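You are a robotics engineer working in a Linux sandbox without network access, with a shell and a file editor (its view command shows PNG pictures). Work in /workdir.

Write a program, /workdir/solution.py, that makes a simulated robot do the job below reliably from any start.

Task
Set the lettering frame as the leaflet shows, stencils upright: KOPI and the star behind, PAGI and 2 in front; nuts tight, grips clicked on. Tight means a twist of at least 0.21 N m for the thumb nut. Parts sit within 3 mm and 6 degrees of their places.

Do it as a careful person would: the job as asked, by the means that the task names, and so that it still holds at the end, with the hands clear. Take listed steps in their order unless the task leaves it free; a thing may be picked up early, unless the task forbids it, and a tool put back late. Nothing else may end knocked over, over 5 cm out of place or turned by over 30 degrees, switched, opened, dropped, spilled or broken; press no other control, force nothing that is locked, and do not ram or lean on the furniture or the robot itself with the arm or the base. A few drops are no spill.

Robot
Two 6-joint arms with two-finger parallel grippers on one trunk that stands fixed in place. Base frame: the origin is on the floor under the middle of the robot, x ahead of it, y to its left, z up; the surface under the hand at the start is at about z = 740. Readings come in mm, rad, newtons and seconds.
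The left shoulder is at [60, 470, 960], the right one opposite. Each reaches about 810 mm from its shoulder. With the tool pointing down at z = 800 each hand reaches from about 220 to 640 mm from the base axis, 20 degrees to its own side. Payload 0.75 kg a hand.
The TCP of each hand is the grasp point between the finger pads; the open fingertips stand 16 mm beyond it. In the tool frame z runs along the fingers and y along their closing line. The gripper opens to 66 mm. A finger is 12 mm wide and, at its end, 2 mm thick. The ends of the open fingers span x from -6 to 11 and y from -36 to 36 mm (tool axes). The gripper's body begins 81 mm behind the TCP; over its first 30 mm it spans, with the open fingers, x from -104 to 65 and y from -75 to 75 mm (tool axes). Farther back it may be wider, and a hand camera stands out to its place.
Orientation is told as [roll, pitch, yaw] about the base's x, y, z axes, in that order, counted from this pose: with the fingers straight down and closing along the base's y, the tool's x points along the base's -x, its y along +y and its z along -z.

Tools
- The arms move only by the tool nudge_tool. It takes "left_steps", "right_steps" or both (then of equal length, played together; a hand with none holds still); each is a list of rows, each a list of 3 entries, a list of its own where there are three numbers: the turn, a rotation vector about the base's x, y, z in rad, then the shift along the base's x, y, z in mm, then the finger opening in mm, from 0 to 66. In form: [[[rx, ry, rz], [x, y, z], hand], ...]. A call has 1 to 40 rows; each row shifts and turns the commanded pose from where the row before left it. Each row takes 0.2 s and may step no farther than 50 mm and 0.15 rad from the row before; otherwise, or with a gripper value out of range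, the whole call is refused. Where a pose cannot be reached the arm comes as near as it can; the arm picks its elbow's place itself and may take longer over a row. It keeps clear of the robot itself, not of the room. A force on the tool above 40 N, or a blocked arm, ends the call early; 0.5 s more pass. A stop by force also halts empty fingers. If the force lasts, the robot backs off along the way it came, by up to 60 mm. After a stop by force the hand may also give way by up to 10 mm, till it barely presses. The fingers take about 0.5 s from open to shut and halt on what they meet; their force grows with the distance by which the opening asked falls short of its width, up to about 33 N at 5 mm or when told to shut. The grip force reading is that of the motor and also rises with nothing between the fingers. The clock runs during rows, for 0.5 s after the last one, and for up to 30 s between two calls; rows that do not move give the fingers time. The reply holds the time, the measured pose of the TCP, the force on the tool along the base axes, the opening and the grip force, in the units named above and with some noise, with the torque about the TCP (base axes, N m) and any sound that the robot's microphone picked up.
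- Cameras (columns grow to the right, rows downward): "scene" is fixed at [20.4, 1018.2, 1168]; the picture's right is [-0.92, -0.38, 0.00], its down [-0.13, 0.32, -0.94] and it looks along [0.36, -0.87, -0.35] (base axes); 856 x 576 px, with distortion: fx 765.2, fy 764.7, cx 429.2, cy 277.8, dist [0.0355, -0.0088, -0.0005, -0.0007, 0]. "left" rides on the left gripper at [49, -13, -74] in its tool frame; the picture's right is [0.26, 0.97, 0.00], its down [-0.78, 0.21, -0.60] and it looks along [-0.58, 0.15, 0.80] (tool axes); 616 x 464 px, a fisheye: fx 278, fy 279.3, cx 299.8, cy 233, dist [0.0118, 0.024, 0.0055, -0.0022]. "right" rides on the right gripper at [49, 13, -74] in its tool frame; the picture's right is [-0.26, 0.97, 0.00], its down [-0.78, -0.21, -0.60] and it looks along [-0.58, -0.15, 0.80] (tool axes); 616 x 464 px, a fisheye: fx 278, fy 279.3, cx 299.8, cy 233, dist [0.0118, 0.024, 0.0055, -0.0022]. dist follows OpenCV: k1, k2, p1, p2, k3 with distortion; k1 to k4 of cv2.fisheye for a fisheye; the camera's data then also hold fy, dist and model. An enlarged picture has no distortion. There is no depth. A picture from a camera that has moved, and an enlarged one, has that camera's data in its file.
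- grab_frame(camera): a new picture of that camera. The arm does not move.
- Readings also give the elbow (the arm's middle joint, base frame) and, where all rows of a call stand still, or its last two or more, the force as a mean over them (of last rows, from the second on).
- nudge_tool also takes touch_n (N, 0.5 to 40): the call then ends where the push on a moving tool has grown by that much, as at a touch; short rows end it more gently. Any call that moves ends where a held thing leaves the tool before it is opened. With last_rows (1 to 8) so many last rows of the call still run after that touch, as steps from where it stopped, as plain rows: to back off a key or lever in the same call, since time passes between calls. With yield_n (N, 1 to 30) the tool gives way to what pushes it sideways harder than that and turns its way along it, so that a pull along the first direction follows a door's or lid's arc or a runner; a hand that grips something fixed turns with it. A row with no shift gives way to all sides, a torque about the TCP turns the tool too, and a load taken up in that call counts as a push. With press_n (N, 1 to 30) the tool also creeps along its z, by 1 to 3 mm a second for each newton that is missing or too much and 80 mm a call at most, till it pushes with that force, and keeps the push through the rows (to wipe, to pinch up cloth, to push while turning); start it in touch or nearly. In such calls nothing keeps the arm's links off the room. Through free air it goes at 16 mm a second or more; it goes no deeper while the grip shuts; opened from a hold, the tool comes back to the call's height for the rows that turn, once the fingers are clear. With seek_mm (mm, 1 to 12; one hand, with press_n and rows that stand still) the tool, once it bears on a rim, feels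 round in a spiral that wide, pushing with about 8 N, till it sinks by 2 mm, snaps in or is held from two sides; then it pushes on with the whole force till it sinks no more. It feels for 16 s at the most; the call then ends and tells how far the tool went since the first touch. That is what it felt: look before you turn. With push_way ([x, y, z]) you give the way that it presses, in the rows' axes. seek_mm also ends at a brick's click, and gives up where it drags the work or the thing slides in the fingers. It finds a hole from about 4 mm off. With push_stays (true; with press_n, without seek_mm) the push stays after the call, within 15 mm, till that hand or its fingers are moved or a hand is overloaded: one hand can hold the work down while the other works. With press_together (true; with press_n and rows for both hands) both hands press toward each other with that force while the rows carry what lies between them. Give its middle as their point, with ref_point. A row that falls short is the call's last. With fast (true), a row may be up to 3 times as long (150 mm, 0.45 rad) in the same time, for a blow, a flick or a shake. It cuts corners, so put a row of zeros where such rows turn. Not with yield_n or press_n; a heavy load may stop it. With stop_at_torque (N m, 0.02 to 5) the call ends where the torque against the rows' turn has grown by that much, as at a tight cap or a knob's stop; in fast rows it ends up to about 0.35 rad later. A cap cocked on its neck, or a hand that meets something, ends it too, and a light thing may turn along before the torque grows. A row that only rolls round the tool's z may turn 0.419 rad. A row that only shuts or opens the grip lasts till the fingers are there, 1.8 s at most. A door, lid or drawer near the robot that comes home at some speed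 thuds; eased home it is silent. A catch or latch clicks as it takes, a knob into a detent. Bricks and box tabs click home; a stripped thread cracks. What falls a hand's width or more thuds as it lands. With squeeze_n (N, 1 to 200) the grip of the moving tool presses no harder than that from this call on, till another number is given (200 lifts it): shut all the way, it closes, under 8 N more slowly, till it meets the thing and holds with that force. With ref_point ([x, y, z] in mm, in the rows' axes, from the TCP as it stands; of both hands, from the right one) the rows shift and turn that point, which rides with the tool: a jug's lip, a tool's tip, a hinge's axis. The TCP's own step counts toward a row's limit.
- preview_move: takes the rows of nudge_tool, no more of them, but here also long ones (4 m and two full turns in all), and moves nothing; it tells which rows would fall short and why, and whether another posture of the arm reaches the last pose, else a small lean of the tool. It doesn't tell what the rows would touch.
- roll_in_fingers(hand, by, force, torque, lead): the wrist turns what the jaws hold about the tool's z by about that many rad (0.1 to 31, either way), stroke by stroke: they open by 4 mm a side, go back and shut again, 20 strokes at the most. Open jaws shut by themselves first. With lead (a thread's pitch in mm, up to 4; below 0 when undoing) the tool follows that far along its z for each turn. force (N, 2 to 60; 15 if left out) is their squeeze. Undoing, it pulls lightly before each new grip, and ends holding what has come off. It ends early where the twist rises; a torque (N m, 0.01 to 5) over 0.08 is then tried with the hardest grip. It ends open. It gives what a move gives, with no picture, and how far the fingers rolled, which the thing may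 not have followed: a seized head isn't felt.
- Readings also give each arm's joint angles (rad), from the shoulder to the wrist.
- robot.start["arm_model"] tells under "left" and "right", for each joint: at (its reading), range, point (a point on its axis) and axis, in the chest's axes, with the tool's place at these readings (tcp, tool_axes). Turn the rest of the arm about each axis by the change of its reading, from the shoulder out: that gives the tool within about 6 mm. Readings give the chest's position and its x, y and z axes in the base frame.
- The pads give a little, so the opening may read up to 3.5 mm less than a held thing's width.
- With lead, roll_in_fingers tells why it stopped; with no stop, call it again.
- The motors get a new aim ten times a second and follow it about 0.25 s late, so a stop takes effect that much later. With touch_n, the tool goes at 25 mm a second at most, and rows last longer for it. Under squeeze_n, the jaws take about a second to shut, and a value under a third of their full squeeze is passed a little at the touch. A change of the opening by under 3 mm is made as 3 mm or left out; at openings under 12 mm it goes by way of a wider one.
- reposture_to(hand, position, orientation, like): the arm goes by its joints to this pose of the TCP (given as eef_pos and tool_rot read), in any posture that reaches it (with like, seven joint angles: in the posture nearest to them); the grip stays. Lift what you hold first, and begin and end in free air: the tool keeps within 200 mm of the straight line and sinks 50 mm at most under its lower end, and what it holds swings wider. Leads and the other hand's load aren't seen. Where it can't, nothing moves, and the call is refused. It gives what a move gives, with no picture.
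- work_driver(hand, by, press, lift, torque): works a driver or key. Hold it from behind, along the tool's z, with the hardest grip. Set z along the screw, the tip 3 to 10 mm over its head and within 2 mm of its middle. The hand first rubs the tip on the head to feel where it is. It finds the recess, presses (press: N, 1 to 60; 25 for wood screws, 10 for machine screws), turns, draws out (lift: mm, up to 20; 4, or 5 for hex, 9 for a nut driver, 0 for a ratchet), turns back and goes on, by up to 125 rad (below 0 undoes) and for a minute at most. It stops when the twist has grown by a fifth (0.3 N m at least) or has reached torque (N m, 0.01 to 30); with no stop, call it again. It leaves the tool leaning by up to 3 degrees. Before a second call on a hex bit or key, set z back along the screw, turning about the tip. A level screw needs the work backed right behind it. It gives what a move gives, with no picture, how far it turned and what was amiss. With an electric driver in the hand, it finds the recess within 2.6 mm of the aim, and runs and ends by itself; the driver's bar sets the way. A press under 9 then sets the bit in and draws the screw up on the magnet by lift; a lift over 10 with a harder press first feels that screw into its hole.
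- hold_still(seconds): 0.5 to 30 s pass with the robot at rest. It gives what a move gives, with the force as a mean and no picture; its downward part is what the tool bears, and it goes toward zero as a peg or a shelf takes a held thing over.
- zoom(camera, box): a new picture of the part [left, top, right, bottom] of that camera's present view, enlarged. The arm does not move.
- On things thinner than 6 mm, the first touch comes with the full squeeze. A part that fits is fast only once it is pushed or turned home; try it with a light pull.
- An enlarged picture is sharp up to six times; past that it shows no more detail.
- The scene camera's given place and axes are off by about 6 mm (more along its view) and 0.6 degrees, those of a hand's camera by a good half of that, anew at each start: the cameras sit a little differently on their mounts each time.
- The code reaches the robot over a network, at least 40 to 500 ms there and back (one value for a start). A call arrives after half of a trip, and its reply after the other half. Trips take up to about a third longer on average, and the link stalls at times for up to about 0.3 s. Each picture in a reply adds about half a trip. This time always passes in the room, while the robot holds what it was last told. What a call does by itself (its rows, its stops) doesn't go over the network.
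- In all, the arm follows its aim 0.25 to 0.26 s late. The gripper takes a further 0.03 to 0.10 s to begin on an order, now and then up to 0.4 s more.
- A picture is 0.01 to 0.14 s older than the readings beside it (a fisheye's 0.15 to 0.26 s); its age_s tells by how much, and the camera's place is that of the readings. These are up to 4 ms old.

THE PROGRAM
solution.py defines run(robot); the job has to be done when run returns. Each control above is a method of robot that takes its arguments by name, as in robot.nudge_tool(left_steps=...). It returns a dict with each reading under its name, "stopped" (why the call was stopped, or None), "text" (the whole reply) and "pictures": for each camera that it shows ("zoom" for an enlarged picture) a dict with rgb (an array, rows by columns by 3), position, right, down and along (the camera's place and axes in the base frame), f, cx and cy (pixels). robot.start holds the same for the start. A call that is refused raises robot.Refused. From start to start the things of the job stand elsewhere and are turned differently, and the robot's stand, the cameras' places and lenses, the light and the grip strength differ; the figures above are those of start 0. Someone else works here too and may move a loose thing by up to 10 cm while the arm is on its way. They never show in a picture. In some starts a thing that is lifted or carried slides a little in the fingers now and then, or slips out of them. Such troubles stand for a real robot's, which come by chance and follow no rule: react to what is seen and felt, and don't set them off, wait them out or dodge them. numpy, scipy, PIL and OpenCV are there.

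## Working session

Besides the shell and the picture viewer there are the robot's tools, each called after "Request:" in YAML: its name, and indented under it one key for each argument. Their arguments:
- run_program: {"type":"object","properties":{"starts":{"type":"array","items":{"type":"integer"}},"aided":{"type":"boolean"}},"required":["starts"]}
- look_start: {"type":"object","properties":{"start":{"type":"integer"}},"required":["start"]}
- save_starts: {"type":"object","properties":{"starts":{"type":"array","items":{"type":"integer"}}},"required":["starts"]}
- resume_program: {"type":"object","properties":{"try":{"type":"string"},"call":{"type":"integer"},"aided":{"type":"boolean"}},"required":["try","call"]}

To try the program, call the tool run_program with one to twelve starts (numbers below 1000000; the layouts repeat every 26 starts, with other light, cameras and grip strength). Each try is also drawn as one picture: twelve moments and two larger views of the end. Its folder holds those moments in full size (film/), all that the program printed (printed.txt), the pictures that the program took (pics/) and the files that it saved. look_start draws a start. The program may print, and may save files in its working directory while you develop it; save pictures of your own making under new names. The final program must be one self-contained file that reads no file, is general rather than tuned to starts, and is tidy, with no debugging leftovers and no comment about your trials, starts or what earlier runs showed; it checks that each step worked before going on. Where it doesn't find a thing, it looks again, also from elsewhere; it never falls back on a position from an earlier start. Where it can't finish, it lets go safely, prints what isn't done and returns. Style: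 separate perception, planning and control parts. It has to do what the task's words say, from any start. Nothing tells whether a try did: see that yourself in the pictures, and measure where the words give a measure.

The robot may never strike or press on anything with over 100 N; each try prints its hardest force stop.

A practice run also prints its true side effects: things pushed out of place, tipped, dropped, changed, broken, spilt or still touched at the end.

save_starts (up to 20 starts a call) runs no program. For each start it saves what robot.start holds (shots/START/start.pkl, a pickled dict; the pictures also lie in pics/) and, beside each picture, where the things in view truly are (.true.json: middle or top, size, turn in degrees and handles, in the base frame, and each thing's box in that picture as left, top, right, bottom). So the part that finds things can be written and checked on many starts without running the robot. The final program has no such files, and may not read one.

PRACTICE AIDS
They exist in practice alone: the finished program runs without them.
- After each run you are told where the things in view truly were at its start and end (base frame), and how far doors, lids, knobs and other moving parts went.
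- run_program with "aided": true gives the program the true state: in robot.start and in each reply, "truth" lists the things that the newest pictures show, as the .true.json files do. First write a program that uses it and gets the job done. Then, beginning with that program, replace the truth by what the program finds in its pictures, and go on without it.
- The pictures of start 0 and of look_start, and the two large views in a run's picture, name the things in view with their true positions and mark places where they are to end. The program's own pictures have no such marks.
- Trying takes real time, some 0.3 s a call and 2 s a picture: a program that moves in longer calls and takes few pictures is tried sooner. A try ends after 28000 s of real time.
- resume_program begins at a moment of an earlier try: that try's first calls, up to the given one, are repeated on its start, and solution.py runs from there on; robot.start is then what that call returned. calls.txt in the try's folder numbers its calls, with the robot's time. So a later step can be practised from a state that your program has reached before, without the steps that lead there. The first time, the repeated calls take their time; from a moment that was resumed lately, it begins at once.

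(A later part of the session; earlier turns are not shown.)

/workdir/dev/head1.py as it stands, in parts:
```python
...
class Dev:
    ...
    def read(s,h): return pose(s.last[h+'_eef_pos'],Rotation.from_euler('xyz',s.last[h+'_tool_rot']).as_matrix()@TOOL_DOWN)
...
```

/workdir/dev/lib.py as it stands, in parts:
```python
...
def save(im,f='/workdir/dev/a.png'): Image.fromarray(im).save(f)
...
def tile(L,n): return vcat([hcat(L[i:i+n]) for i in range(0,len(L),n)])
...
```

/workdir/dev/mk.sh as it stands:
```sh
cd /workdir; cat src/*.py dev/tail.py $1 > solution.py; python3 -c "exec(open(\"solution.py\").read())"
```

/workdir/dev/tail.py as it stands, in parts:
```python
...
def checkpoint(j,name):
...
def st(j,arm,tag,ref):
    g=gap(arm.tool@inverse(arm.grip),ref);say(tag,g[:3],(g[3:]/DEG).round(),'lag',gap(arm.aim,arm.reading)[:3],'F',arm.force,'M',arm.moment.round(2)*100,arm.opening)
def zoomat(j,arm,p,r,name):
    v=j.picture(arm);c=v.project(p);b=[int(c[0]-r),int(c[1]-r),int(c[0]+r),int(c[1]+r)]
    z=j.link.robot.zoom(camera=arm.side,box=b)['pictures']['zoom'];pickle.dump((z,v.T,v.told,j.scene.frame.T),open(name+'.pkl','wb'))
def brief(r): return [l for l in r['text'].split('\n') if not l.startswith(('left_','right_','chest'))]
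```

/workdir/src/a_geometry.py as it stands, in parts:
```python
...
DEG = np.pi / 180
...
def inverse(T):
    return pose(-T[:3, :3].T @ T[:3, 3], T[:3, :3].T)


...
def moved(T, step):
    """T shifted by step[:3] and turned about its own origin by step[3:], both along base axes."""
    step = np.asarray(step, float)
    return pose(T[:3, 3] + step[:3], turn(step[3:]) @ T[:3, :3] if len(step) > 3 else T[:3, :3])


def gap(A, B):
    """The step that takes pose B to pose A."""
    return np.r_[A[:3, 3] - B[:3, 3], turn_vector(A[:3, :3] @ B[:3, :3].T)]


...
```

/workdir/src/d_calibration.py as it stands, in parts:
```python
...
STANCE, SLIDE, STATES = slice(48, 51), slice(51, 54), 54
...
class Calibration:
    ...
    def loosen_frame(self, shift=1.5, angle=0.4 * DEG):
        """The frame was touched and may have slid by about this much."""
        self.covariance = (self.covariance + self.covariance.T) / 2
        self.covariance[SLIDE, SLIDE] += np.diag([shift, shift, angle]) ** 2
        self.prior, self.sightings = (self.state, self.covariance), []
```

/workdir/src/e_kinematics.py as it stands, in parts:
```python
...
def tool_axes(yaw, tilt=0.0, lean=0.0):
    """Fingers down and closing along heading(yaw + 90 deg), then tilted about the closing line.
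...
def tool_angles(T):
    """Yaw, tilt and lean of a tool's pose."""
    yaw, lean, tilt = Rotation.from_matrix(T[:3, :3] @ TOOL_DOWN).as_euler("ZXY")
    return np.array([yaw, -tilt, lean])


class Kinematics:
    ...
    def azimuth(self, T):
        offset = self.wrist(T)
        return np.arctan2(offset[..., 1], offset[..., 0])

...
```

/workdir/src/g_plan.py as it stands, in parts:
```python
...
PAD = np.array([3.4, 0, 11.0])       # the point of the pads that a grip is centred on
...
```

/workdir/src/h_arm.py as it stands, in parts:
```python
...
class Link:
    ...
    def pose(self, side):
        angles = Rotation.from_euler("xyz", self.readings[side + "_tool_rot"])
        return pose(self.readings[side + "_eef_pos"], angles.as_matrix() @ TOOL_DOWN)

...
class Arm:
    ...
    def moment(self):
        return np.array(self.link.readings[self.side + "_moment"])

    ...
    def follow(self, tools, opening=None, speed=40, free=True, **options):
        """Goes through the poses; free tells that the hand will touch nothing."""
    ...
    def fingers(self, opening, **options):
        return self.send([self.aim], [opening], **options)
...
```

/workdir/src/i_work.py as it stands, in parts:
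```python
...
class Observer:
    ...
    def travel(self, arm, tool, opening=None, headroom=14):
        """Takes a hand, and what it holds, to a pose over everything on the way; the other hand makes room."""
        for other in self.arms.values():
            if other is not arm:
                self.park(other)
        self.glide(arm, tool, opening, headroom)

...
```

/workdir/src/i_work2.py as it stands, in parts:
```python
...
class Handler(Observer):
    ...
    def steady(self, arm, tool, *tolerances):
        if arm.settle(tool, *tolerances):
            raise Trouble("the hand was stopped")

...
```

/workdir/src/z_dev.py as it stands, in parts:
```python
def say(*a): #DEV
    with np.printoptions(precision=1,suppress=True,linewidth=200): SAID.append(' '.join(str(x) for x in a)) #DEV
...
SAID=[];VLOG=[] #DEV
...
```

```bash
cd /workdir; cat src/i_work2.py src/j_job.py src/z_dev.py; cat dev/exp4.py dev/exp6.py; cat dev/lib.py | head -60
```

```text
# =====================================================================================
# Control: picking and placing
# =====================================================================================

class Handler(Observer):
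    """Moves parts from place to place."""

    def plan(self, part, goals, turns=(0,), shun=()):
        with self.scene.without(part):
            planner = Planner(part, Room(self.scene), [self.reach(arm) for arm in self.arms.values()])
            return planner.plan(goals, turns, shun)

    def steady(self, arm, tool, *tolerances):
        if arm.settle(tool, *tolerances):
            raise Trouble("the hand was stopped")

    def pick(self, part, hop):
        arm, opening = self.arms[hop.side], min(hop.width + FINGER_ROOM + 5, OPEN)
        grip = inverse(part.T) @ hop.pick
        way_up = unit(Z - hop.pick[2, 1] * hop.pick[:3, 1])
        self.travel(arm, moved(hop.pick, 36 * way_up), opening)
        before=part.T.copy() #DEV
        seen = self.refit(part, [self.picture(arm)])
        say('pick',part.name,hop.side,hop.width,angs(hop.pick),'seen',round(part.merit,2),gap(part.T,before)[:3],'t',self.link.readings['time']) #DEV
        if not seen:
            self.lose(part)
            raise Trouble("the part is not where it was")
        tool = part.T @ grip
        self.steady(arm, moved(tool, 16 * way_up), 2.0, 5.0, 2 * DEG)
        self.steady(arm, tool, 1.3, 1.7, 1.5 * DEG)
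        grip = inverse(part.T) @ arm.tool
        miss=gap(arm.tool,tool) #DEV
        arm.fingers(0)
        say('  miss',miss[:3],'opening',arm.opening,'shift',gap(inverse(part.T)@arm.tool,grip)[:3]) #DEV
        if not -4.5 < arm.opening - hop.width < 3:
            arm.fingers(opening)
            arm.follow([moved(tool, 36 * way_up)])
            raise Trouble("the fingers did not close on the part")
        arm.load, arm.width = part, hop.width
        arm.grip = centred(inverse(part.T) @ arm.tool, inverse(part.T) @ tool)
        self.scene.parts.remove(part)
        self.scene.fitted.pop(part, None)
        if arm.follow([moved(tool, 25 * Z)], speed=20):
            raise Trouble("the part did not come up")

    def check_grip(self, arm):
        """Looks at how the part sits in the fingers."""
        view = self.picture(arm)
        before=arm.grip #DEV
        arm.grip, merit = self.sight.fit_grip(view, arm.load, arm.grip)
        d=gap(inverse(arm.grip),inverse(before));say('  grip',round(merit,2),d[:3],d[3:]/DEG,'view',len(VLOG)-1,view.placed,round(view.share,2),view.count,view.step[:3]) #DEV

    def release(self, arm, rise=35):
        part = arm.load
        part.T, arm.load = arm.tool @ inverse(arm.grip), None
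        self.scene.parts.append(part)
        arm.fingers(min(arm.width + FINGER_ROOM - 1, OPEN))
        arm.follow([moved(arm.tool, rise * Z)], speed=20)

    def place(self, arm, target):
        """Sets the part down at the pose that the function target gives, and looks how it lies."""
        part = arm.load
        self.travel(arm, moved(target() @ arm.grip, 22 * Z))
        self.check_grip(arm)
        self.steady(arm, moved(target() @ arm.grip, 10 * Z), 0.9, 3.0, 1.0 * DEG)
        miss=gap(arm.tool,moved(target() @ arm.grip, 10 * Z)) #DEV
        if arm.follow([moved(target() @ arm.grip, -2 * Z)], speed=5, free=False):
            raise Trouble("the hand was stopped")
        m=gap(arm.tool,target()@arm.grip);say('  place',angs(arm.tool),'hover miss',miss[:3],'end miss',m[:3],arm.force) #DEV
        self.release(arm)
        part.T = target()
        return part

    def bring(self, part, goals, turns=(0,), shun=None):
        """Moves a part on till a hand holds it in a grip that reaches a goal; returns that last hop."""
        for _ in range(5):
            hop = self.plan(part, goals, turns, shun)
            if hop is None:
                raise Trouble("no grip reaches")
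            shun.append(hop)
            self.pick(part, hop)
            shun.pop()
            if hop.last:
                return hop
            arm = self.arms[hop.side]
            self.place(arm, lambda: hop.place @ inverse(hop.grip))
            if not self.refit(part, [self.picture(arm)], firm=False):
                self.lose(part)
                raise Trouble("the part did not stay where it was put")
            say('  lies',round(part.merit,2),gap(part.T,hop.place @ inverse(hop.grip))[:3]) #DEV
        raise Trouble("the part got no nearer to its place")

    def put_down(self, arm):
        """Sets what the hand holds on the nearest free spot of the board."""
        room, reach, tool = Room(self.scene), self.reach(arm), arm.tool
        points = np.r_[np.vstack(hand_skin(arm.width + FINGER_ROOM)), apply(inverse(arm.grip), PART_SKINS[arm.load.shape])]
        middle, choices = (tool @ inverse(arm.grip))[:3, 3], []
        for spot in room.free_spots(30, 40):
            there = moved(tool, np.r_[spot[:2] - middle[:2], 0])
            there = moved(there, Z * (room.depth(apply(there, points), 1) + 1))
            choices.append((there[2, 3] / 3 + norm(spot[:2] - middle[:2]) / 100 + reach.strain(there), there))
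        cost, there = min(choices, key=lambda choice: choice[0], default=(np.inf, tool))
        if np.isfinite(cost):
            self.travel(arm, moved(there, 15 * Z))
            arm.follow([there], speed=8, free=False)
        self.release(arm)

    def recover(self):
        """Brings the hands back to a known state after a trouble: empty and off the bench."""
        for arm in self.arms.values():
            if arm.tool[2, 3] < BOARD_Z + 70:
                arm.follow([moved(arm.tool, 15 * Z)], speed=10)
            if arm.load:
                part = arm.load
                if arm.opening > 10:
                    with contextlib.suppress(Trouble):
                        self.put_down(arm)
                if arm.load:
                    part.T, arm.load = arm.tool @ inverse(arm.grip), None
                    arm.fingers(OPEN)
                    self.calibration.loosen_frame()
                self.lose(part)


# =====================================================================================
# The job
# =====================================================================================

class Job(Handler):
    def on_frame(self, place):
        return self.scene.frame.T @ place

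    def attempt(self, name, step, *arguments):
        """Tries a step with a part of this name till it has worked; True if it has."""
        shun = []
        for _ in range(6):
            try:
                parts = self.find(name)
                if not parts:
                    return False
                step(parts, shun, *arguments)
                return True
            except Trouble as trouble:
                say('TROUBLE',name,trouble,'t',self.link.readings['time']) #DEV
                self.recover()
        return False

    def set_stencil(self, parts, shun, pocket):
        part = min(parts, key=lambda p: norm(p.at - self.on_frame(pocket)[:3, 3]))
        goals = [(moved(self.on_frame(pocket), Z * rise), cost) for rise, cost in ((2, 0), (5, 0.5), (8, 1.3))]
        hop = self.bring(part, goals, shun=shun)
        arm, place = self.arms[hop.side], inverse(self.scene.frame.T) @ goals[0][0]
        place[2, 3] = (hop.place @ inverse(hop.grip))[2, 3] - BOARD_Z
        self.place(arm, lambda: self.on_frame(place))
        self.calibration.loosen_frame()
        part.T = self.on_frame(pocket)
        view = self.picture(arm)
        part.T = self.on_frame(pocket)
        if not self.refit(part, [view], firm=False):
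            self.lose(part)
            raise Trouble("the stencil is not in its pocket")
        miss = gap(part.T, self.on_frame(pocket))
        say('  seated',round(part.merit,2),miss[:3],miss[3:]/DEG,'slide',self.calibration.state[SLIDE]*[1,1,57.3],'view',len(VLOG)-1) #DEV
        if norm(miss[:2]) > 2.5 or miss[2] > 1.6 or norm(miss[3:]) > 2.5 * DEG:
            raise Trouble("the stencil has not sunk into its pocket")
        self.scene.fitted[part] = pocket

    def set_stencils(self):
        for x, row in ROWS.items():
            for k, sign in enumerate(row):
                if not self.attempt(sign, self.set_stencil, pose((x, (2 - k) * PITCH, LEDGE + 8))):
                    return False
        return True

    def set_plate(self, parts, shun):
        plate, seat = parts[0], pose((0, 0, PLATE_Z))
        slats = Body(PLATE, moved(plate.T, -9 * Z))
        hop = self.bring(plate, [(self.on_frame(seat), 0)], shun=shun)
        self.scene.kept_free.append(slats)
        arm = self.arms[hop.side]
        arm.lag.forget(3, 0.005)
        if (self.on_frame(seat) @ arm.grip)[:3, 1] @ hop.place[:3, 1] < 0:
            seat = seat @ flat_pose(0, 0, 0, np.pi)
        above = STUD_TOP + 5 - PLATE_Z

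        def tool(height):
            return moved(self.on_frame(seat) @ arm.grip, height * Z)

        self.travel(arm, tool(above + 14), headroom=10)
        for _ in range(3):
            self.check_grip(arm)
            self.steady(arm, tool(above + 6), 1.0, 2.5, 0.5 * DEG)
            self.check_grip(arm)
            self.steady(arm, tool(above + 4), 0.8, 2.0, 0.4 * DEG)
            say('  hover',gap(arm.tool,tool(above+4))*[1,1,1,57,57,57]) #DEV
            arm.follow([tool(above - 9)], speed=3, free=False)
            say('  down1',gap(arm.tool,tool(0))*[1,1,1,57,57,57],arm.force) #DEV
            if gap(arm.tool, tool(above))[2] < -4:
                break
            arm.follow([tool(above + 10)], speed=8)
            self.calibration.loosen_frame()
        else:
            raise Trouble("the plate does not go over the studs")
        arm.follow([tool(-4)], speed=4, free=False)
        say('  down2',gap(arm.tool,tool(0))*[1,1,1,57,57,57],arm.force) #DEV
        self.release(arm, 50)
        arm.lag.forget(3, 0.005)
        self.calibration.loosen_frame()
        plate.T = self.on_frame(seat)
        if not self.refit(plate, [self.picture(arm)], firm=False):
            self.lose(plate)
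            raise Trouble("the plate is not on the frame")
        miss = gap(plate.T, self.on_frame(seat))
        say('  seated',round(plate.merit,2),miss[:3],miss[3:]/DEG,'slide',self.calibration.state[SLIDE]*[1,1,57.3],'view',len(VLOG)-1) #DEV
        if norm(miss[:2]) > 4 or miss[2] > 3 or norm(miss[3:]) > 2 * DEG:
            raise Trouble("the plate has not sunk onto the stencils")
        self.scene.fitted[plate] = moved(seat, np.r_[miss[:2], 0, 0, 0, miss[5]])
def say(*a): #DEV
    with np.printoptions(precision=1,suppress=True,linewidth=200): SAID.append(' '.join(str(x) for x in a)) #DEV
def angs(T): return (tool_angles(T)/DEG).round().astype(int) #DEV
SAID=[];VLOG=[] #DEV
def logview(j,v): #DEV
    d={k:getattr(v,k,None) for k in ('T','told','side','opening','grip','placed','share','count','step','reading','chi')};d.update(load=v.load and v.load.name,frame=j.scene.frame.T.copy(),bench=j.scene.bench.T.copy(),carried=[b.T for b in v.carried],t=j.link.readings['time'],parts=[(b.name,b.T.copy()) for b in j.scene.parts],clamped=j.scene.frame.shape is not FRAME);VLOG.append(d) #DEV
    if not v.placed and v.count>25 or v.chi>25: say('  [%d]'%(len(VLOG)-1),v.side,'ok' if v.placed else 'NOT PLACED',round(v.share,2),v.count,round(v.chi),v.step[:3],v.step[3:6]/DEG) #DEV
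def main(j):
    j.calibrate();j.survey()
    ok=j.set_stencils();print('stencils',ok,sum('TROUBLE' in s for s in SAID))
    for a in j.arms.values(): j.park(a)
    checkpoint(j,'stencils')
RESUME='/workdir/runs/011_start2/stencils.ckpt'
def main(j):
    ok=j.attempt('plate',j.set_plate);print('plate',ok)
    for a in j.arms.values(): j.park(a)
    checkpoint(j,'plate');print('\n'.join(SAID[-24:]))
import sys,glob,json,pickle,time
from PIL import Image
for f in sorted(glob.glob('/workdir/src/*.py')):
    exec(compile(open(f).read(),f,'exec'))
np.set_printoptions(precision=2,suppress=True,linewidth=170)
def load(path):
    d=json.load(open(path.replace('.png','.json')))
    d['rgb']=np.array(Image.open(path).convert('RGB'))
    return d
def save(im,f='/workdir/dev/a.png'): Image.fromarray(im).save(f)
def hcat(L):
    h=max(a.shape[0] for a in L);return np.hstack([np.pad(a,((0,h-a.shape[0]),(0,0),(0,0))) for a in L])
def vcat(L):
    w=max(a.shape[1] for a in L);return np.vstack([np.pad(a,((0,0),(0,w-a.shape[1]),(0,0))) for a in L])
def tile(L,n): return vcat([hcat(L[i:i+n]) for i in range(0,len(L),n)])
def draw(view,outlines,k=2,crop=None,text=None,gam=1):
    im=cv2.resize(view.rgb,None,fx=k,fy=k,interpolation=cv2.INTER_CUBIC)
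    if gam!=1: im=(255*(im/255.)**gam).astype(np.uint8)
    for o in outlines:
        if o.view is not view or not len(o): continue
        for p,f,m in zip(o.pixels(),o.found,o.misses()):
            q=(p+.5)*k-.5
            cv2.circle(im,(int(q[0]*16),int(q[1]*16)),16,(0,255,0) if f and abs(m)<1.3 else (255,0,255) if f else (255,255,0),-1,cv2.LINE_AA,4)
    if crop: im=np.ascontiguousarray(im[int(max(0,crop[1])*k):int(crop[3]*k),int(max(0,crop[0])*k):int(crop[2]*k)])
    if text: cv2.putText(im,text,(3,14),0,.5,(255,255,0))
    return im
def mount(h):
    s=1 if h=='right' else -1
    R=np.array([[-.26*s,.97,0],[-.78,-.21*s,-.6],[-.58,-.15*s,.8]]).T
    u,_,v=np.linalg.svd(R);return pose((49,13*s,-74),u@v)
DOWN0=np.diag([-1.,1,-1])
def toolpose(r,h): return pose(r[h+'_eef_pos'],Rotation.from_euler('xyz',r[h+'_tool_rot']).as_matrix()@DOWN0)
OFF={0:(0,0),1:(0,0),2:(-50,0),3:(0,50),4:(100,-100),5:(100,-50),6:(0,0),7:(50,-50),8:(0,-50),9:(0,-100),10:(0,50),11:(0,-100),12:(50,-50),13:(50,50),14:(50,-50),15:(0,0),16:(0,50),17:(0,-100),18:(0,0),19:(0,-100),20:(0,50),21:(0,0),22:(0,0),23:(0,0),24:(50,-50),25:(50,50)}
def truth0(s):
    T={}
    for c in ['scene','left','right']:
        for t in json.load(open(f'/workdir/shots/{s%26}/pics/000_{c}.true.json'))['things']:
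            T[(t['name'],tuple(t['centre']))]=t
    return list(T.values())
def scene0(s,F=(501,160)):
    ox,oy=OFF[s%26]
    T=flat_pose(F[0]+ox,F[1]+oy,752)
    B=[Body(FRAME,T,'frame'),Body(BENCH,T.copy(),'bench'),Body(PLATE,flat_pose(471+ox,485+oy,765,np.pi/2),'plate')]
    B+=[Body(STENCIL,flat_pose(*t['centre'],np.radians(t['yaw']+90)),t['name']) for t in truth0(s) if 'stencil' in t['name']]
    return B
def rig0(st):
    ch={h:Kinematics(st['arm_model'][h],np.array(st['chest position'])) for h in HANDS}
    M={h:inverse(toolpose(st,h))@View(st['pictures'][h]).told for h in HANDS}
    cal=Calibration(ch,M);sc=Scene();return cal,sc,Sight(cal,sc)
def replay(run):
    L=pickle.load(open(f'runs/{run}/log.pkl','rb'));st=L[0]['start'];cal,sc,si=rig0(st)
    v=si.view(st['pictures']['left'],'left',66);si.fit_mount(v);assert si.find_frame(v)
    si.fit_mount(si.view(st['pictures']['right'],'right',66));V=[]
    for e in L[1:]:
        if 'pic' not in e: continue
        v=si.view(e['pic'],e['h'],e['opening']);si.fit_mount(v);ok=si.find_frame(v) if e['first'] else si.localise(v)
        v.ok=ok;v.rel=inverse(sc.frame.T)@v.T;V.append(v)
    for v in V: si.localise(v,learn=False)
    return cal,sc,si,V
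import glob as _g
```

View /workdir/start0/pics/000_scene.png

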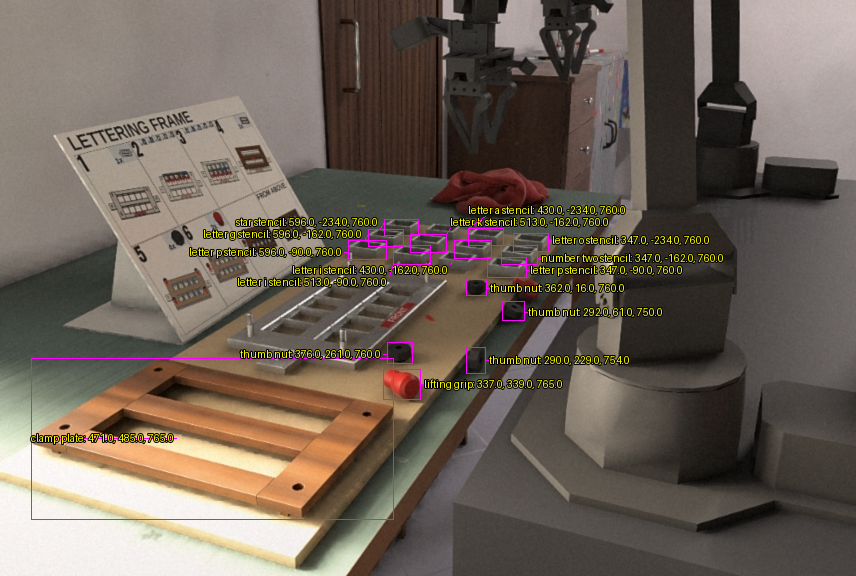

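```bash
cd /workdir; ls runs; tail -12 runs/016_start2/calls.txt | cut -c1-260; cat runs/016_start2/said.txt | tail -30; cat dev/show.py dev/zs.py dev/t4c.py
```

```text
003_start0
004_start0
005_start4
006_start1
007_start26
007_start4
007_start7
008_start0
008_start7
009_start28
009_start30
009_start36
009_start39
009_start45
009_start46
009_start47
009_start50
010_start0
010_start10
011_start0
011_start10
011_start13
011_start2
011_start7
011_start9
012_start1
013_start1
014_start2
015_start2
016_start2
326 473.1 s nudge_tool
327 478.3 s nudge_tool
328 479.3 s nudge_tool
329 480.1 s nudge_tool
330 481.0 s nudge_tool
331 481.8 s nudge_tool
332 482.6 s nudge_tool
333 556.5 s roll_in_fingers
334 557.3 s nudge_tool
335 558.1 s nudge_tool
336 558.2 s grab_frame
337 558.4 s zoom
pick nut left 27.5 [-21  -7   0] seen 0.72 [-0.5 -0.7 -0.3] t 453.9
  miss [-0.5  0.5  0.3] opening 27.1 shift [ 0.5 -0.   0.3]
  grip 0.61 [ 0.  -0.1 -0.4] [-0.   0.8 -0. ] view 1 True 0.64 32 [-0.1  0.1  0.1]
down [ 0.2  0.3 -3.7] [-0. -0.  0.] lag [ 0.5 -2.9 -7.5] F [-0.9  0.6  9.6] M [ 5. 21. -3.] 27.1
turn [ 0.4  0.3 -3.7] [  0.  -0. -90.] lag [ 3.5 -4.   3.3] F [ 6.5 -3.4 -4.7] M [11.  2. -3.] 26.8
open [ 0.1  0.5 -3.6] [  0.   0. -90.] lag [ 3.8 -4.1  3.2] F [-1.9  1.3  0. ] M [ -9. -15.  -5.] 39.8
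CHECKPOINT nuton t 473.1
['time: 556.5', 'fingers rolled: 12.531', 'strokes: 5']
[-65.2 132.4  50.6] [179  -3   1] [ 9. 16.  2.] 66.0
[ 2.7 -0.8 -2.9 -0.   0.  -0. ]
slide [-0.3 -0.6 -0.1]
exec(open('/workdir/dev/lib.py').read())
import argparse
p=argparse.ArgumentParser();p.add_argument('run');p.add_argument('idx',type=int,nargs='+');p.add_argument('-k',type=float,default=1);p.add_argument('-n',type=int,default=3);p.add_argument('-f',default='dev/a.png');p.add_argument('-r',action='store_true');p.add_argument('-c',type=int,nargs=4)
a=p.parse_args();show(a.run,a.idx,a.k,a.n,a.f,not a.r,a.c)
exec(open('/workdir/dev/lib.py').read())
run=sorted(_g.glob(f'/workdir/runs/{sys.argv[1]}*'))[-1]
save(tile([pickle.load(open(f'{run}/{n}.pkl','rb'))[0]['rgb'] for n in sys.argv[2:]],3))
exec(open('/workdir/dev/lib.py').read())
class Fake:
    def __init__(s,st): s.start=st
def surveyed(run,s):
  L,P=runviews(run);st=pickle.load(open(f'shots/{s%26}/start.pkl','rb'));j=Job(Fake(st));j.calibrate();si=j.sight;V=[]
  for i in range(14):
    d=L['V'][i];v=si.view(load(P[i+len(P)-len(L['V'])]),d['side'],d['opening']);si.fit_mount(v);ok=si.localise(v) if v.side in si.calibrated else si.find_frame(v);V.append(v)
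  for v in V: si.localise(v,learn=False)
  return j,V
if __name__=='__main__':
  print([(t['name'][:9],t['centre']) for t in truth0(10) if 'stenc' in t['name']])
  j,V=surveyed('010_start10',10);sc=j.scene
  corners = apply(sc.bench.T, BENCH.solids[0].corners);xs, ys = np.c_[corners.min(0) - 60, corners.max(0) + 60][:2]
  print(flat_guesses(V, PLATE, BOARD_Z + 16, xs, ys, np.arange(0, 180, 5) * DEG, 4, 0.08), sc.bench.at)
  find_plate(V,sc)
  for l in LOGF: print(l[1],l[2].at,yaw_of(l[2].T)/DEG)
  p=Body(PLATE,sc.bench.T@flat_pose(-30,325,13,np.pi/2));near=nearest_views(V,p.at,sc,5);sc.parts=[]
  print(refit(p,near,sc,spread((8, 8, 4), 3 * DEG), (6, 4, 2.5)),p.at,[V.index(v) for v in near])
  save(tile([draw(v,p.outlines) [::2,::2] for v in near[:3]],3))
```

```bash
cd /workdir; sed -n 320,328p runs/016_start2/calls.txt; cat > dev/exp8.py <<'E'
RESUME='/workdir/runs/016_start2/nuton.ckpt'
def main(j):
    arm=j.arms['left'];c=j.c.copy();c[2]=799
    y0=tool_angles(arm.tool)[0];az=arm.chain.azimuth(arm.tool);say('yaw',y0/DEG,az/DEG,arm.chain.limits[5],arm.chain.wrist_in_tool)
    y0=y0+round((az+90*DEG-y0)/(45*DEG))*45*DEG
    def T(a,done):
        ax=tool_axes(y0-a);return pose(c+Z*(2.7-1.25*(done+a)/2/np.pi)-ax@PAD,ax)
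    j.travel(arm,moved(T(0,0),20*Z),40);done=0
    sw=lambda a,b:[T(x,done) for x in np.linspace(a,b,int(abs(b-a)/.14)+2)[1:]]
    for k in range(9):
        j.steady(arm,T(0,done),1,1.5);arm.fingers(0);o=arm.opening
        s=arm.follow(sw(0,np.pi),free=False,stop_at_torque=.25);st(j,arm,'%d %.1f'%(k,o),T(np.pi,done)@inverse(arm.grip))
        if s: break
        done+=np.pi;arm.fingers(40);arm.follow(sw(np.pi,0))
    j.c=c;j.y0=y0;j.done=done;checkpoint(j,'near')
    a=0;hi=0
    for k in range(5):
        j.steady(arm,T(0,done),1,1.5);arm.fingers(0);a=0;L=[]
        while a<179*DEG:
            d=(15 if not hi else 3)*DEG;arm.follow(sw(a,a+d),free=False);a+=d
            L.append('%.0f:%.2f/%.1f'%(a/DEG,arm.moment[2],gap(arm.tool,T(a,done))[5]/DEG))
            if abs(arm.moment[2])>.13 or hi: hi+=1;L[-1]+='/%.1f'%arm.opening
            if hi>25 or 'crack' in j.link.readings['text']: break
        say(k,' '.join(L))
        if hi: break
        done+=np.pi;arm.fingers(40);arm.follow(sw(np.pi,0))
    say(brief(j.link.readings))
    arm.fingers(45);arm.follow([moved(arm.tool,25*Z)]);j.calibration.loosen_frame(3,.02);zoomat(j,arm,c,70,'end');say('slide',j.calibration.state[SLIDE]*[1,1,57])
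    say([t for t in j.link.robot.hold_still(seconds=.5).get('truth',[]) if 'nut' in str(t)][:2])
    print('\n'.join(SAID))
E
sh dev/mk.sh dev/exp8.py
```

```text
320 464.4 s nudge_tool
321 465.2 s nudge_tool
322 466.0 s nudge_tool
323 467.6 s nudge_tool
324 470.9 s nudge_tool
325 472.3 s nudge_tool
326 473.1 s nudge_tool
327 478.3 s nudge_tool
328 479.3 s nudge_tool
```

Request:
resume_program:
  try: "016_start2"
  call: 326
  aided: true

```text
start 2: the program ran to its end; ended at 650 s after 99 calls; force stops 0; side effects: none; picture: runs/017_start2/film.png
truly, at the start (base frame, mm): letter k stencil middle [463.0, -162.0, 760.0], turned -90.0 degrees; letter o stencil middle [297.0, -234.0, 760.0], turned -90.0 degrees; letter p stencil middle [546.0, -90.0, 760.0], turned -90.0 degrees; letter i stencil middle [380.0, -162.0, 760.0], turned -90.0 degrees; star stencil middle [546.0, -234.0, 760.0], turned -90.0 degrees; letter p stencil middle [297.0, -90.0, 760.0], turned -90.0 degrees; letter a stencil middle [380.0, -234.0, 760.0], turned -90.0 degrees; letter g stencil middle [546.0, -162.0, 760.0], turned -90.0 degrees; letter i stencil middle [463.0, -90.0, 760.0], turned -90.0 degrees; number two stencil middle [297.0, -162.0, 760.0], turned -90.0 degrees; clamp plate middle [421.0, 485.0, 765.0], turned 0.0 degrees; thumb nut middle [321.0, 196.0, 760.0], turned 5.0 degrees; thumb nut middle [312.0, 319.0, 760.0], turned 1.0 degrees; thumb nut middle [302.0, 99.0, 760.0], turned -73.0 degrees; thumb nut middle [284.0, 41.0, 760.0], turned 135.0 degrees; lifting grip middle [226.0, 391.0, 753.0], turned 166.0 degrees
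truly, at the end (base frame, mm): letter k stencil middle [490.0, 248.0, 766.0], turned -91.0 degrees; letter o stencil middle [489.0, 204.0, 766.0], turned -90.0 degrees; letter p stencil middle [489.0, 159.0, 766.0], turned -90.0 degrees; letter i stencil middle [410.0, 116.0, 766.0], turned -91.0 degrees; star stencil middle [488.0, 70.0, 766.0], turned -91.0 degrees; letter p stencil middle [411.0, 249.0, 766.0], turned -90.0 degrees; letter a stencil middle [411.0, 204.0, 766.0], turned -90.0 degrees; letter g stencil middle [411.0, 161.0, 766.0], turned -91.0 degrees; letter i stencil middle [488.0, 115.0, 766.0], turned -90.0 degrees; number two stencil middle [410.0, 71.0, 766.0], turned -90.0 degrees; clamp plate middle [449.0, 160.0, 779.0], turned 89.0 degrees; thumb nut middle [321.0, 196.0, 760.0], turned 5.0 degrees; thumb nut middle [385.0, 292.0, 793.0], turned -113.0 degrees; thumb nut middle [302.0, 99.0, 760.0], turned -73.0 degrees; thumb nut middle [284.0, 41.0, 760.0], turned 135.0 degrees; lifting grip middle [226.0, 391.0, 753.0], turned 166.0 degrees
yaw -135.4864164146446 -32.50494821646521 [-3.1  3.1] [  -0.1   -0.1 -199.7]
0 26.8 [-2.8 -0.4 -1.9] [0. 0. 0.] lag [ 6.1 -3.5  6.9] F [ 7.6 -5.5 -9.4] M [19. 38.  8.] 26.8
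1 26.8 [-3.4 -2.3  1.2] [-0.  0.  0.] lag [ 7.  -2.2  3.6] F [ 1.5 -1.8 -3.8] M [-28. -30.   9.] 26.8
2 26.8 [-2.2 -0.7 -0.5] [ 0.  0. -0.] lag [ 6.5 -3.6  5.4] F [ 4.7 -3.7 -5.7] M [27.  1.  4.] 26.8
3 26.8 [-2.5 -1.4  0.2] [ 0. -0.  0.] lag [ 7.1 -3.7  4.8] F [ 0.6 -1.4 -4.2] M [-10. -13.   6.] 26.8
4 26.8 [-2.8 -1.8  0.8] [0. 0. 0.] lag [ 6.9 -4.   4.1] F [ 1.2 -0.6 -3.7] M [-36. -24.   6.] 26.8
5 26.8 [-3.6 -2.4  0.3] [-0.  0. -0.] lag [ 7.7 -3.4  4.7] F [ 1.5 -1.7  0.6] M [ 8. 29.  7.] 26.8
6 26.8 [-2.9 -2.3 -0.3] [-0.  0.  0.] lag [ 7.  -3.6  5.8] F [-1.7 -1.1 -0.7] M [-27. -29.  10.] 26.8
7 26.8 [-3.3 -3.1  0.6] [-0.  0. -0.] lag [ 7.5 -2.8  5.4] F [-1.4  0.   1.4] M [-23. -23.  13.] 26.8
8 26.8 [-4.3 -2.  -1. ] [0. 0. 0.] lag [ 8.4 -3.8  7.3] F [ 1.8 -2.3  1. ] M [-21.   6.  10.] 26.8
CHECKPOINT near t 620.3
0 15:0.03/0.2 30:0.00/0.3 45:0.06/0.4 60:0.09/0.3 75:0.01/-0.0 90:0.08/0.0 105:0.06/0.1 120:0.14/0.2/26.8 123:0.03/-0.1/26.8 126:0.07/-0.2/26.8 129:0.14/0.1/26.8 132:0.06/-0.0/26.8 135:0.07/-0.2/26.8 138:0.11/0.0/26.8 141:0.03/-0.2/26.8 144:0.05/-0.0/26.8 147:0.01/-0.2/26.8 150:0.05/-0.1/26.8 153:0.07/-0.0/26.8 156:0.05/0.0/26.8 159:0.07/-0.0/26.8 162:0.04/0.1/26.8 165:0.12/0.2/26.8 168:0.07/0.2/26.8 171:0.10/0.2/26.8 174:0.06/0.3/26.8 177:0.09/0.2/26.8 180:0.06/0.2/26.8
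['time: 646.2', "left joints allow a turn about the tool's z of: [1.222, -4.887]"]
  [0] left NOT PLACED 0.82 42 3 [ 0.  -0.  -0.3] [0.1 0.  0. ]
slide [-0.3 -0.5 -0.1]
[{'name': 'thumb nut', 'centre': [321.0, 196.0, 760.0], 'size': [30.0, 30.0, 16.0], 'yaw': 5.0, 'tilt': 0, 'foot_top_z': [752.0, 768.0]}, {'name': 'thumb nut', 'centre': [385.0, 292.0, 793.0], 'size': [30.0, 30.0, 16.0], 'yaw': -113.0, 'tilt': 0, 'foot_top_z': [785.0, 801.0]}]
```

```bash
cd /workdir; grep -n "620.3" runs/017_start2/calls.txt; cat > dev/exp8.py <<'E'
RESUME='/workdir/runs/017_start2/near.ckpt'
def main(j):
    arm=j.arms['left'];c=j.c;y0=j.y0;done=j.done
    def T(a,done):
        ax=tool_axes(y0-a);return pose(c+Z*(2.7-1.25*(done+a)/2/np.pi)-ax@PAD,ax)
    sw=lambda a,b:[T(x,done) for x in np.linspace(a,b,int(abs(b-a)/.14)+2)[1:]]
    j.steady(arm,T(0,done),1,1.5);arm.fingers(0);arm.follow(sw(0,np.pi),free=False);done+=np.pi;arm.fingers(40);arm.follow(sw(np.pi,0))
    j.done=done;checkpoint(j,'near');hi=0
    for k in range(5):
        j.steady(arm,T(0,done),1,1.5);arm.fingers(0);a=0;L=[]
        while a<179*DEG:
            d=(6 if not hi else 2)*DEG;arm.follow(sw(a,a+d),free=False);a+=d
            L.append('%.0f:%.2f/%.1f'%(a/DEG,arm.moment[2],gap(arm.tool,T(a,done))[5]/DEG))
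            if abs(arm.moment[2])>.2 or hi: hi+=1;L[-1]+='/%.1f'%arm.opening
            if hi>25 or 'crack' in j.link.readings['text']: break
        say(k,' '.join(L))
        if hi: break
        done+=np.pi;arm.fingers(40);arm.follow(sw(np.pi,0))
    say(brief(j.link.readings))
    arm.fingers(45);arm.follow([moved(arm.tool,25*Z)]);j.calibration.loosen_frame(3,.02);zoomat(j,arm,c,70,'end');say('slide',j.calibration.state[SLIDE]*[1,1,57])
    print('\n'.join(SAID))
E
sh dev/mk.sh dev/exp8.py
```

```text
390:390 620.3 s nudge_tool
```

Request:
resume_program:
  try: "017_start2"
  call: 390

```text
start 2: the program ran to its end; ended at 804 s after 180 calls; force stops 0; side effects: none; picture: runs/018_start2/film.png
truly, at the start (base frame, mm): letter k stencil middle [463.0, -162.0, 760.0], turned -90.0 degrees; letter o stencil middle [297.0, -234.0, 760.0], turned -90.0 degrees; letter p stencil middle [546.0, -90.0, 760.0], turned -90.0 degrees; letter i stencil middle [380.0, -162.0, 760.0], turned -90.0 degrees; star stencil middle [546.0, -234.0, 760.0], turned -90.0 degrees; letter p stencil middle [297.0, -90.0, 760.0], turned -90.0 degrees; letter a stencil middle [380.0, -234.0, 760.0], turned -90.0 degrees; letter g stencil middle [546.0, -162.0, 760.0], turned -90.0 degrees; letter i stencil middle [463.0, -90.0, 760.0], turned -90.0 degrees; number two stencil middle [297.0, -162.0, 760.0], turned -90.0 degrees; clamp plate middle [421.0, 485.0, 765.0], turned 0.0 degrees; thumb nut middle [321.0, 196.0, 760.0], turned 5.0 degrees; thumb nut middle [312.0, 319.0, 760.0], turned 1.0 degrees; thumb nut middle [302.0, 99.0, 760.0], turned -73.0 degrees; thumb nut middle [284.0, 41.0, 760.0], turned 135.0 degrees; lifting grip middle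 [226.0, 391.0, 753.0], turned 166.0 degrees
truly, at the end (base frame, mm): letter k stencil middle [490.0, 249.0, 766.0], turned -91.0 degrees; letter o stencil middle [490.0, 204.0, 766.0], turned -91.0 degrees; letter p stencil middle [489.0, 159.0, 766.0], turned -91.0 degrees; letter i stencil middle [410.0, 116.0, 766.0], turned -91.0 degrees; star stencil middle [488.0, 70.0, 766.0], turned -91.0 degrees; letter p stencil middle [412.0, 249.0, 766.0], turned -90.0 degrees; letter a stencil middle [412.0, 204.0, 766.0], turned -90.0 degrees; letter g stencil middle [411.0, 161.0, 766.0], turned -91.0 degrees; letter i stencil middle [489.0, 115.0, 766.0], turned -90.0 degrees; number two stencil middle [410.0, 72.0, 766.0], turned -91.0 degrees; clamp plate middle [450.0, 161.0, 794.0], turned 89.0 degrees; thumb nut middle [322.0, 196.0, 760.0], turned 5.0 degrees; thumb nut middle [386.0, 293.0, 790.0], turned 72.0 degrees; thumb nut middle [303.0, 99.0, 760.0], turned -73.0 degrees; thumb nut middle [285.0, 41.0, 760.0], turned 135.0 degrees; lifting grip middle [226.0, 391.0, 753.0], turned 166.0 degrees
CHECKPOINT near t 634.1
0 6:0.05/0.3 12:0.01/0.3 18:0.04/0.3 24:0.08/0.2 30:0.05/-0.0 36:0.10/0.3 42:0.04/-0.0 48:0.08/0.3 54:0.06/-0.0 60:0.10/0.3 66:-0.02/-0.0 72:0.02/-0.0 78:0.00/-0.0 84:0.00/0.1 90:0.12/0.2 96:0.11/0.2 102:0.05/-0.4 108:0.03/-0.0 114:0.00/-0.4 120:0.03/-0.0 126:-0.01/-0.4 132:0.03/-0.2 138:0.03/0.0 144:0.03/-0.2 150:-0.01/-0.2 156:0.11/0.1 162:0.01/-0.1 168:0.05/-0.1 174:0.05/-0.1 180:0.06/0.4
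1 6:0.08/0.5 12:0.08/0.1 18:-0.02/0.2 24:0.07/0.3 30:0.03/0.2 36:0.08/0.5 42:0.06/0.4 48:-0.01/0.5 54:0.06/0.3 60:0.06/0.6 66:-0.01/0.0 72:0.04/0.2 78:0.03/-0.0 84:0.01/0.1 90:0.04/0.1 96:0.08/0.5 102:0.14/0.7 108:0.05/0.7 114:0.08/0.8 120:-0.01/0.5 126:0.02/0.7 132:0.03/0.8 138:0.05/0.9 144:0.06/0.8 150:0.03/0.6 156:0.04/0.7 162:0.04/0.7 168:0.08/0.9 174:0.08/0.6 180:0.07/0.9
2 6:0.07/0.8 12:0.05/0.2 18:0.03/0.1 24:0.06/-0.1 30:0.08/0.2 36:0.06/0.5 42:0.09/0.7 48:0.02/0.2 54:0.08/0.5 60:0.08/0.6 66:0.07/0.4 72:0.04/0.1 78:0.04/0.2 84:0.03/0.7 90:0.00/0.1 96:0.01/0.4 102:0.04/0.3 108:0.10/0.7 114:0.01/0.2 120:0.07/0.7 126:0.02/0.2 132:0.04/0.5 138:0.02/0.8 144:0.08/0.6 150:0.14/1.2 156:0.08/0.7 162:0.03/0.8 168:0.10/0.8 174:0.06/0.5 180:0.10/0.9
3 6:0.12/0.7 12:0.12/0.4 18:0.05/0.3 24:0.04/0.3 30:0.07/0.7 36:0.10/0.5 42:0.05/0.3 48:0.08/0.3 54:0.00/0.0 60:0.11/1.0 66:0.06/0.2 72:0.07/0.6 78:0.08/0.3 84:0.10/0.5 90:0.11/0.7 96:0.05/0.7 102:0.06/0.6 108:0.05/0.1 114:0.07/1.0 120:0.04/0.4 126:0.08/0.9 132:0.09/1.0 138:0.10/0.9 144:0.05/0.7 150:0.04/0.6 156:0.04/0.6 162:0.03/0.6 168:0.02/0.4 174:0.01/0.8 180:0.10/0.8
4 6:0.02/0.2 12:0.11/0.5 18:0.09/0.5 24:0.04/0.4 30:0.05/0.2 36:0.05/0.3 42:0.04/0.1 48:0.10/0.7 54:0.07/0.5 60:0.08/0.5 66:0.16/0.5 72:0.10/0.7 78:0.00/0.3 84:0.00/0.5 90:0.04/0.1 96:0.05/0.5 102:0.11/0.8 108:0.02/0.5 114:0.03/0.8 120:0.05/0.8 126:0.06/0.8 132:0.07/0.3 138:0.04/0.7 144:0.16/1.1 150:0.02/0.6 156:0.02/0.6 162:0.02/1.0 168:0.04/0.8 174:0.04/0.7 180:0.05/0.6
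['time: 800.7', "left joints allow a turn about the tool's z of: [4.189, -1.745]"]
  [0] left NOT PLACED 0.69 31 5 [ 0.3 -0.  -0.2] [-0.1 -0.1 -0.1]
slide [-0.3 -0.5 -0.1]
```

View /workdir/runs/018_start2/film.png

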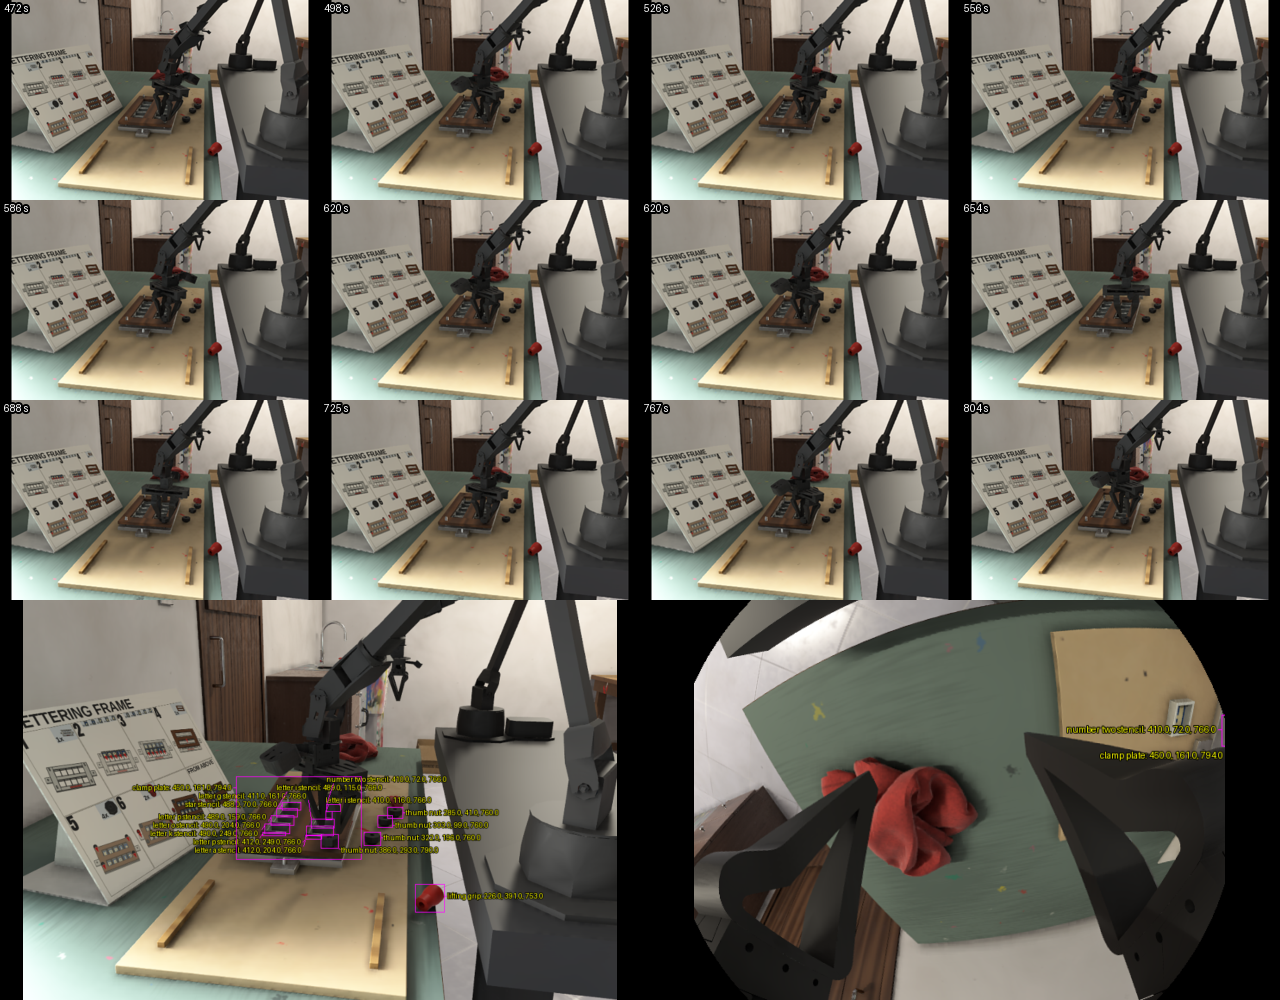

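```bash
cd /workdir; python3 dev/zs.py 018 end; ls runs/018_start2/film runs/018_start2/pics
```

```text
runs/018_start2/film:
00_472s.png
01_498s.png
02_526s.png
03_556s.png
04_586s.png
05_620s.png
06_620s.png
07_654s.png
08_688s.png
09_725s.png
10_767s.png
11_804s.png

runs/018_start2/pics:
625_left.json
625_left.png
626_zoom.json
626_zoom.png
```

```bash
cd /workdir; python3 -c "
exec(open('dev/lib.py').read())
L=[np.array(Image.open(f'runs/018_start2/film/{n}.png').convert('RGB')) for n in ('06_620s','09_725s','10_767s','11_804s')]
print(L[0].shape)
h,w=L[0].shape[:2]
L=[cv2.resize(a[int(h*.3):int(h*.75),int(w*.3):int(w*.7)],(600,450),interpolation=cv2.INTER_CUBIC) for a in L]
z=cv2.resize(np.array(Image.open('runs/018_start2/pics/626_zoom.png').convert('RGB')),(450,450));y=np.array(Image.open('runs/018_start2/pics/625_left.png').convert('RGB'))
save(tile(L+[z,y],2))"
```

```text
(400, 640, 3)
```

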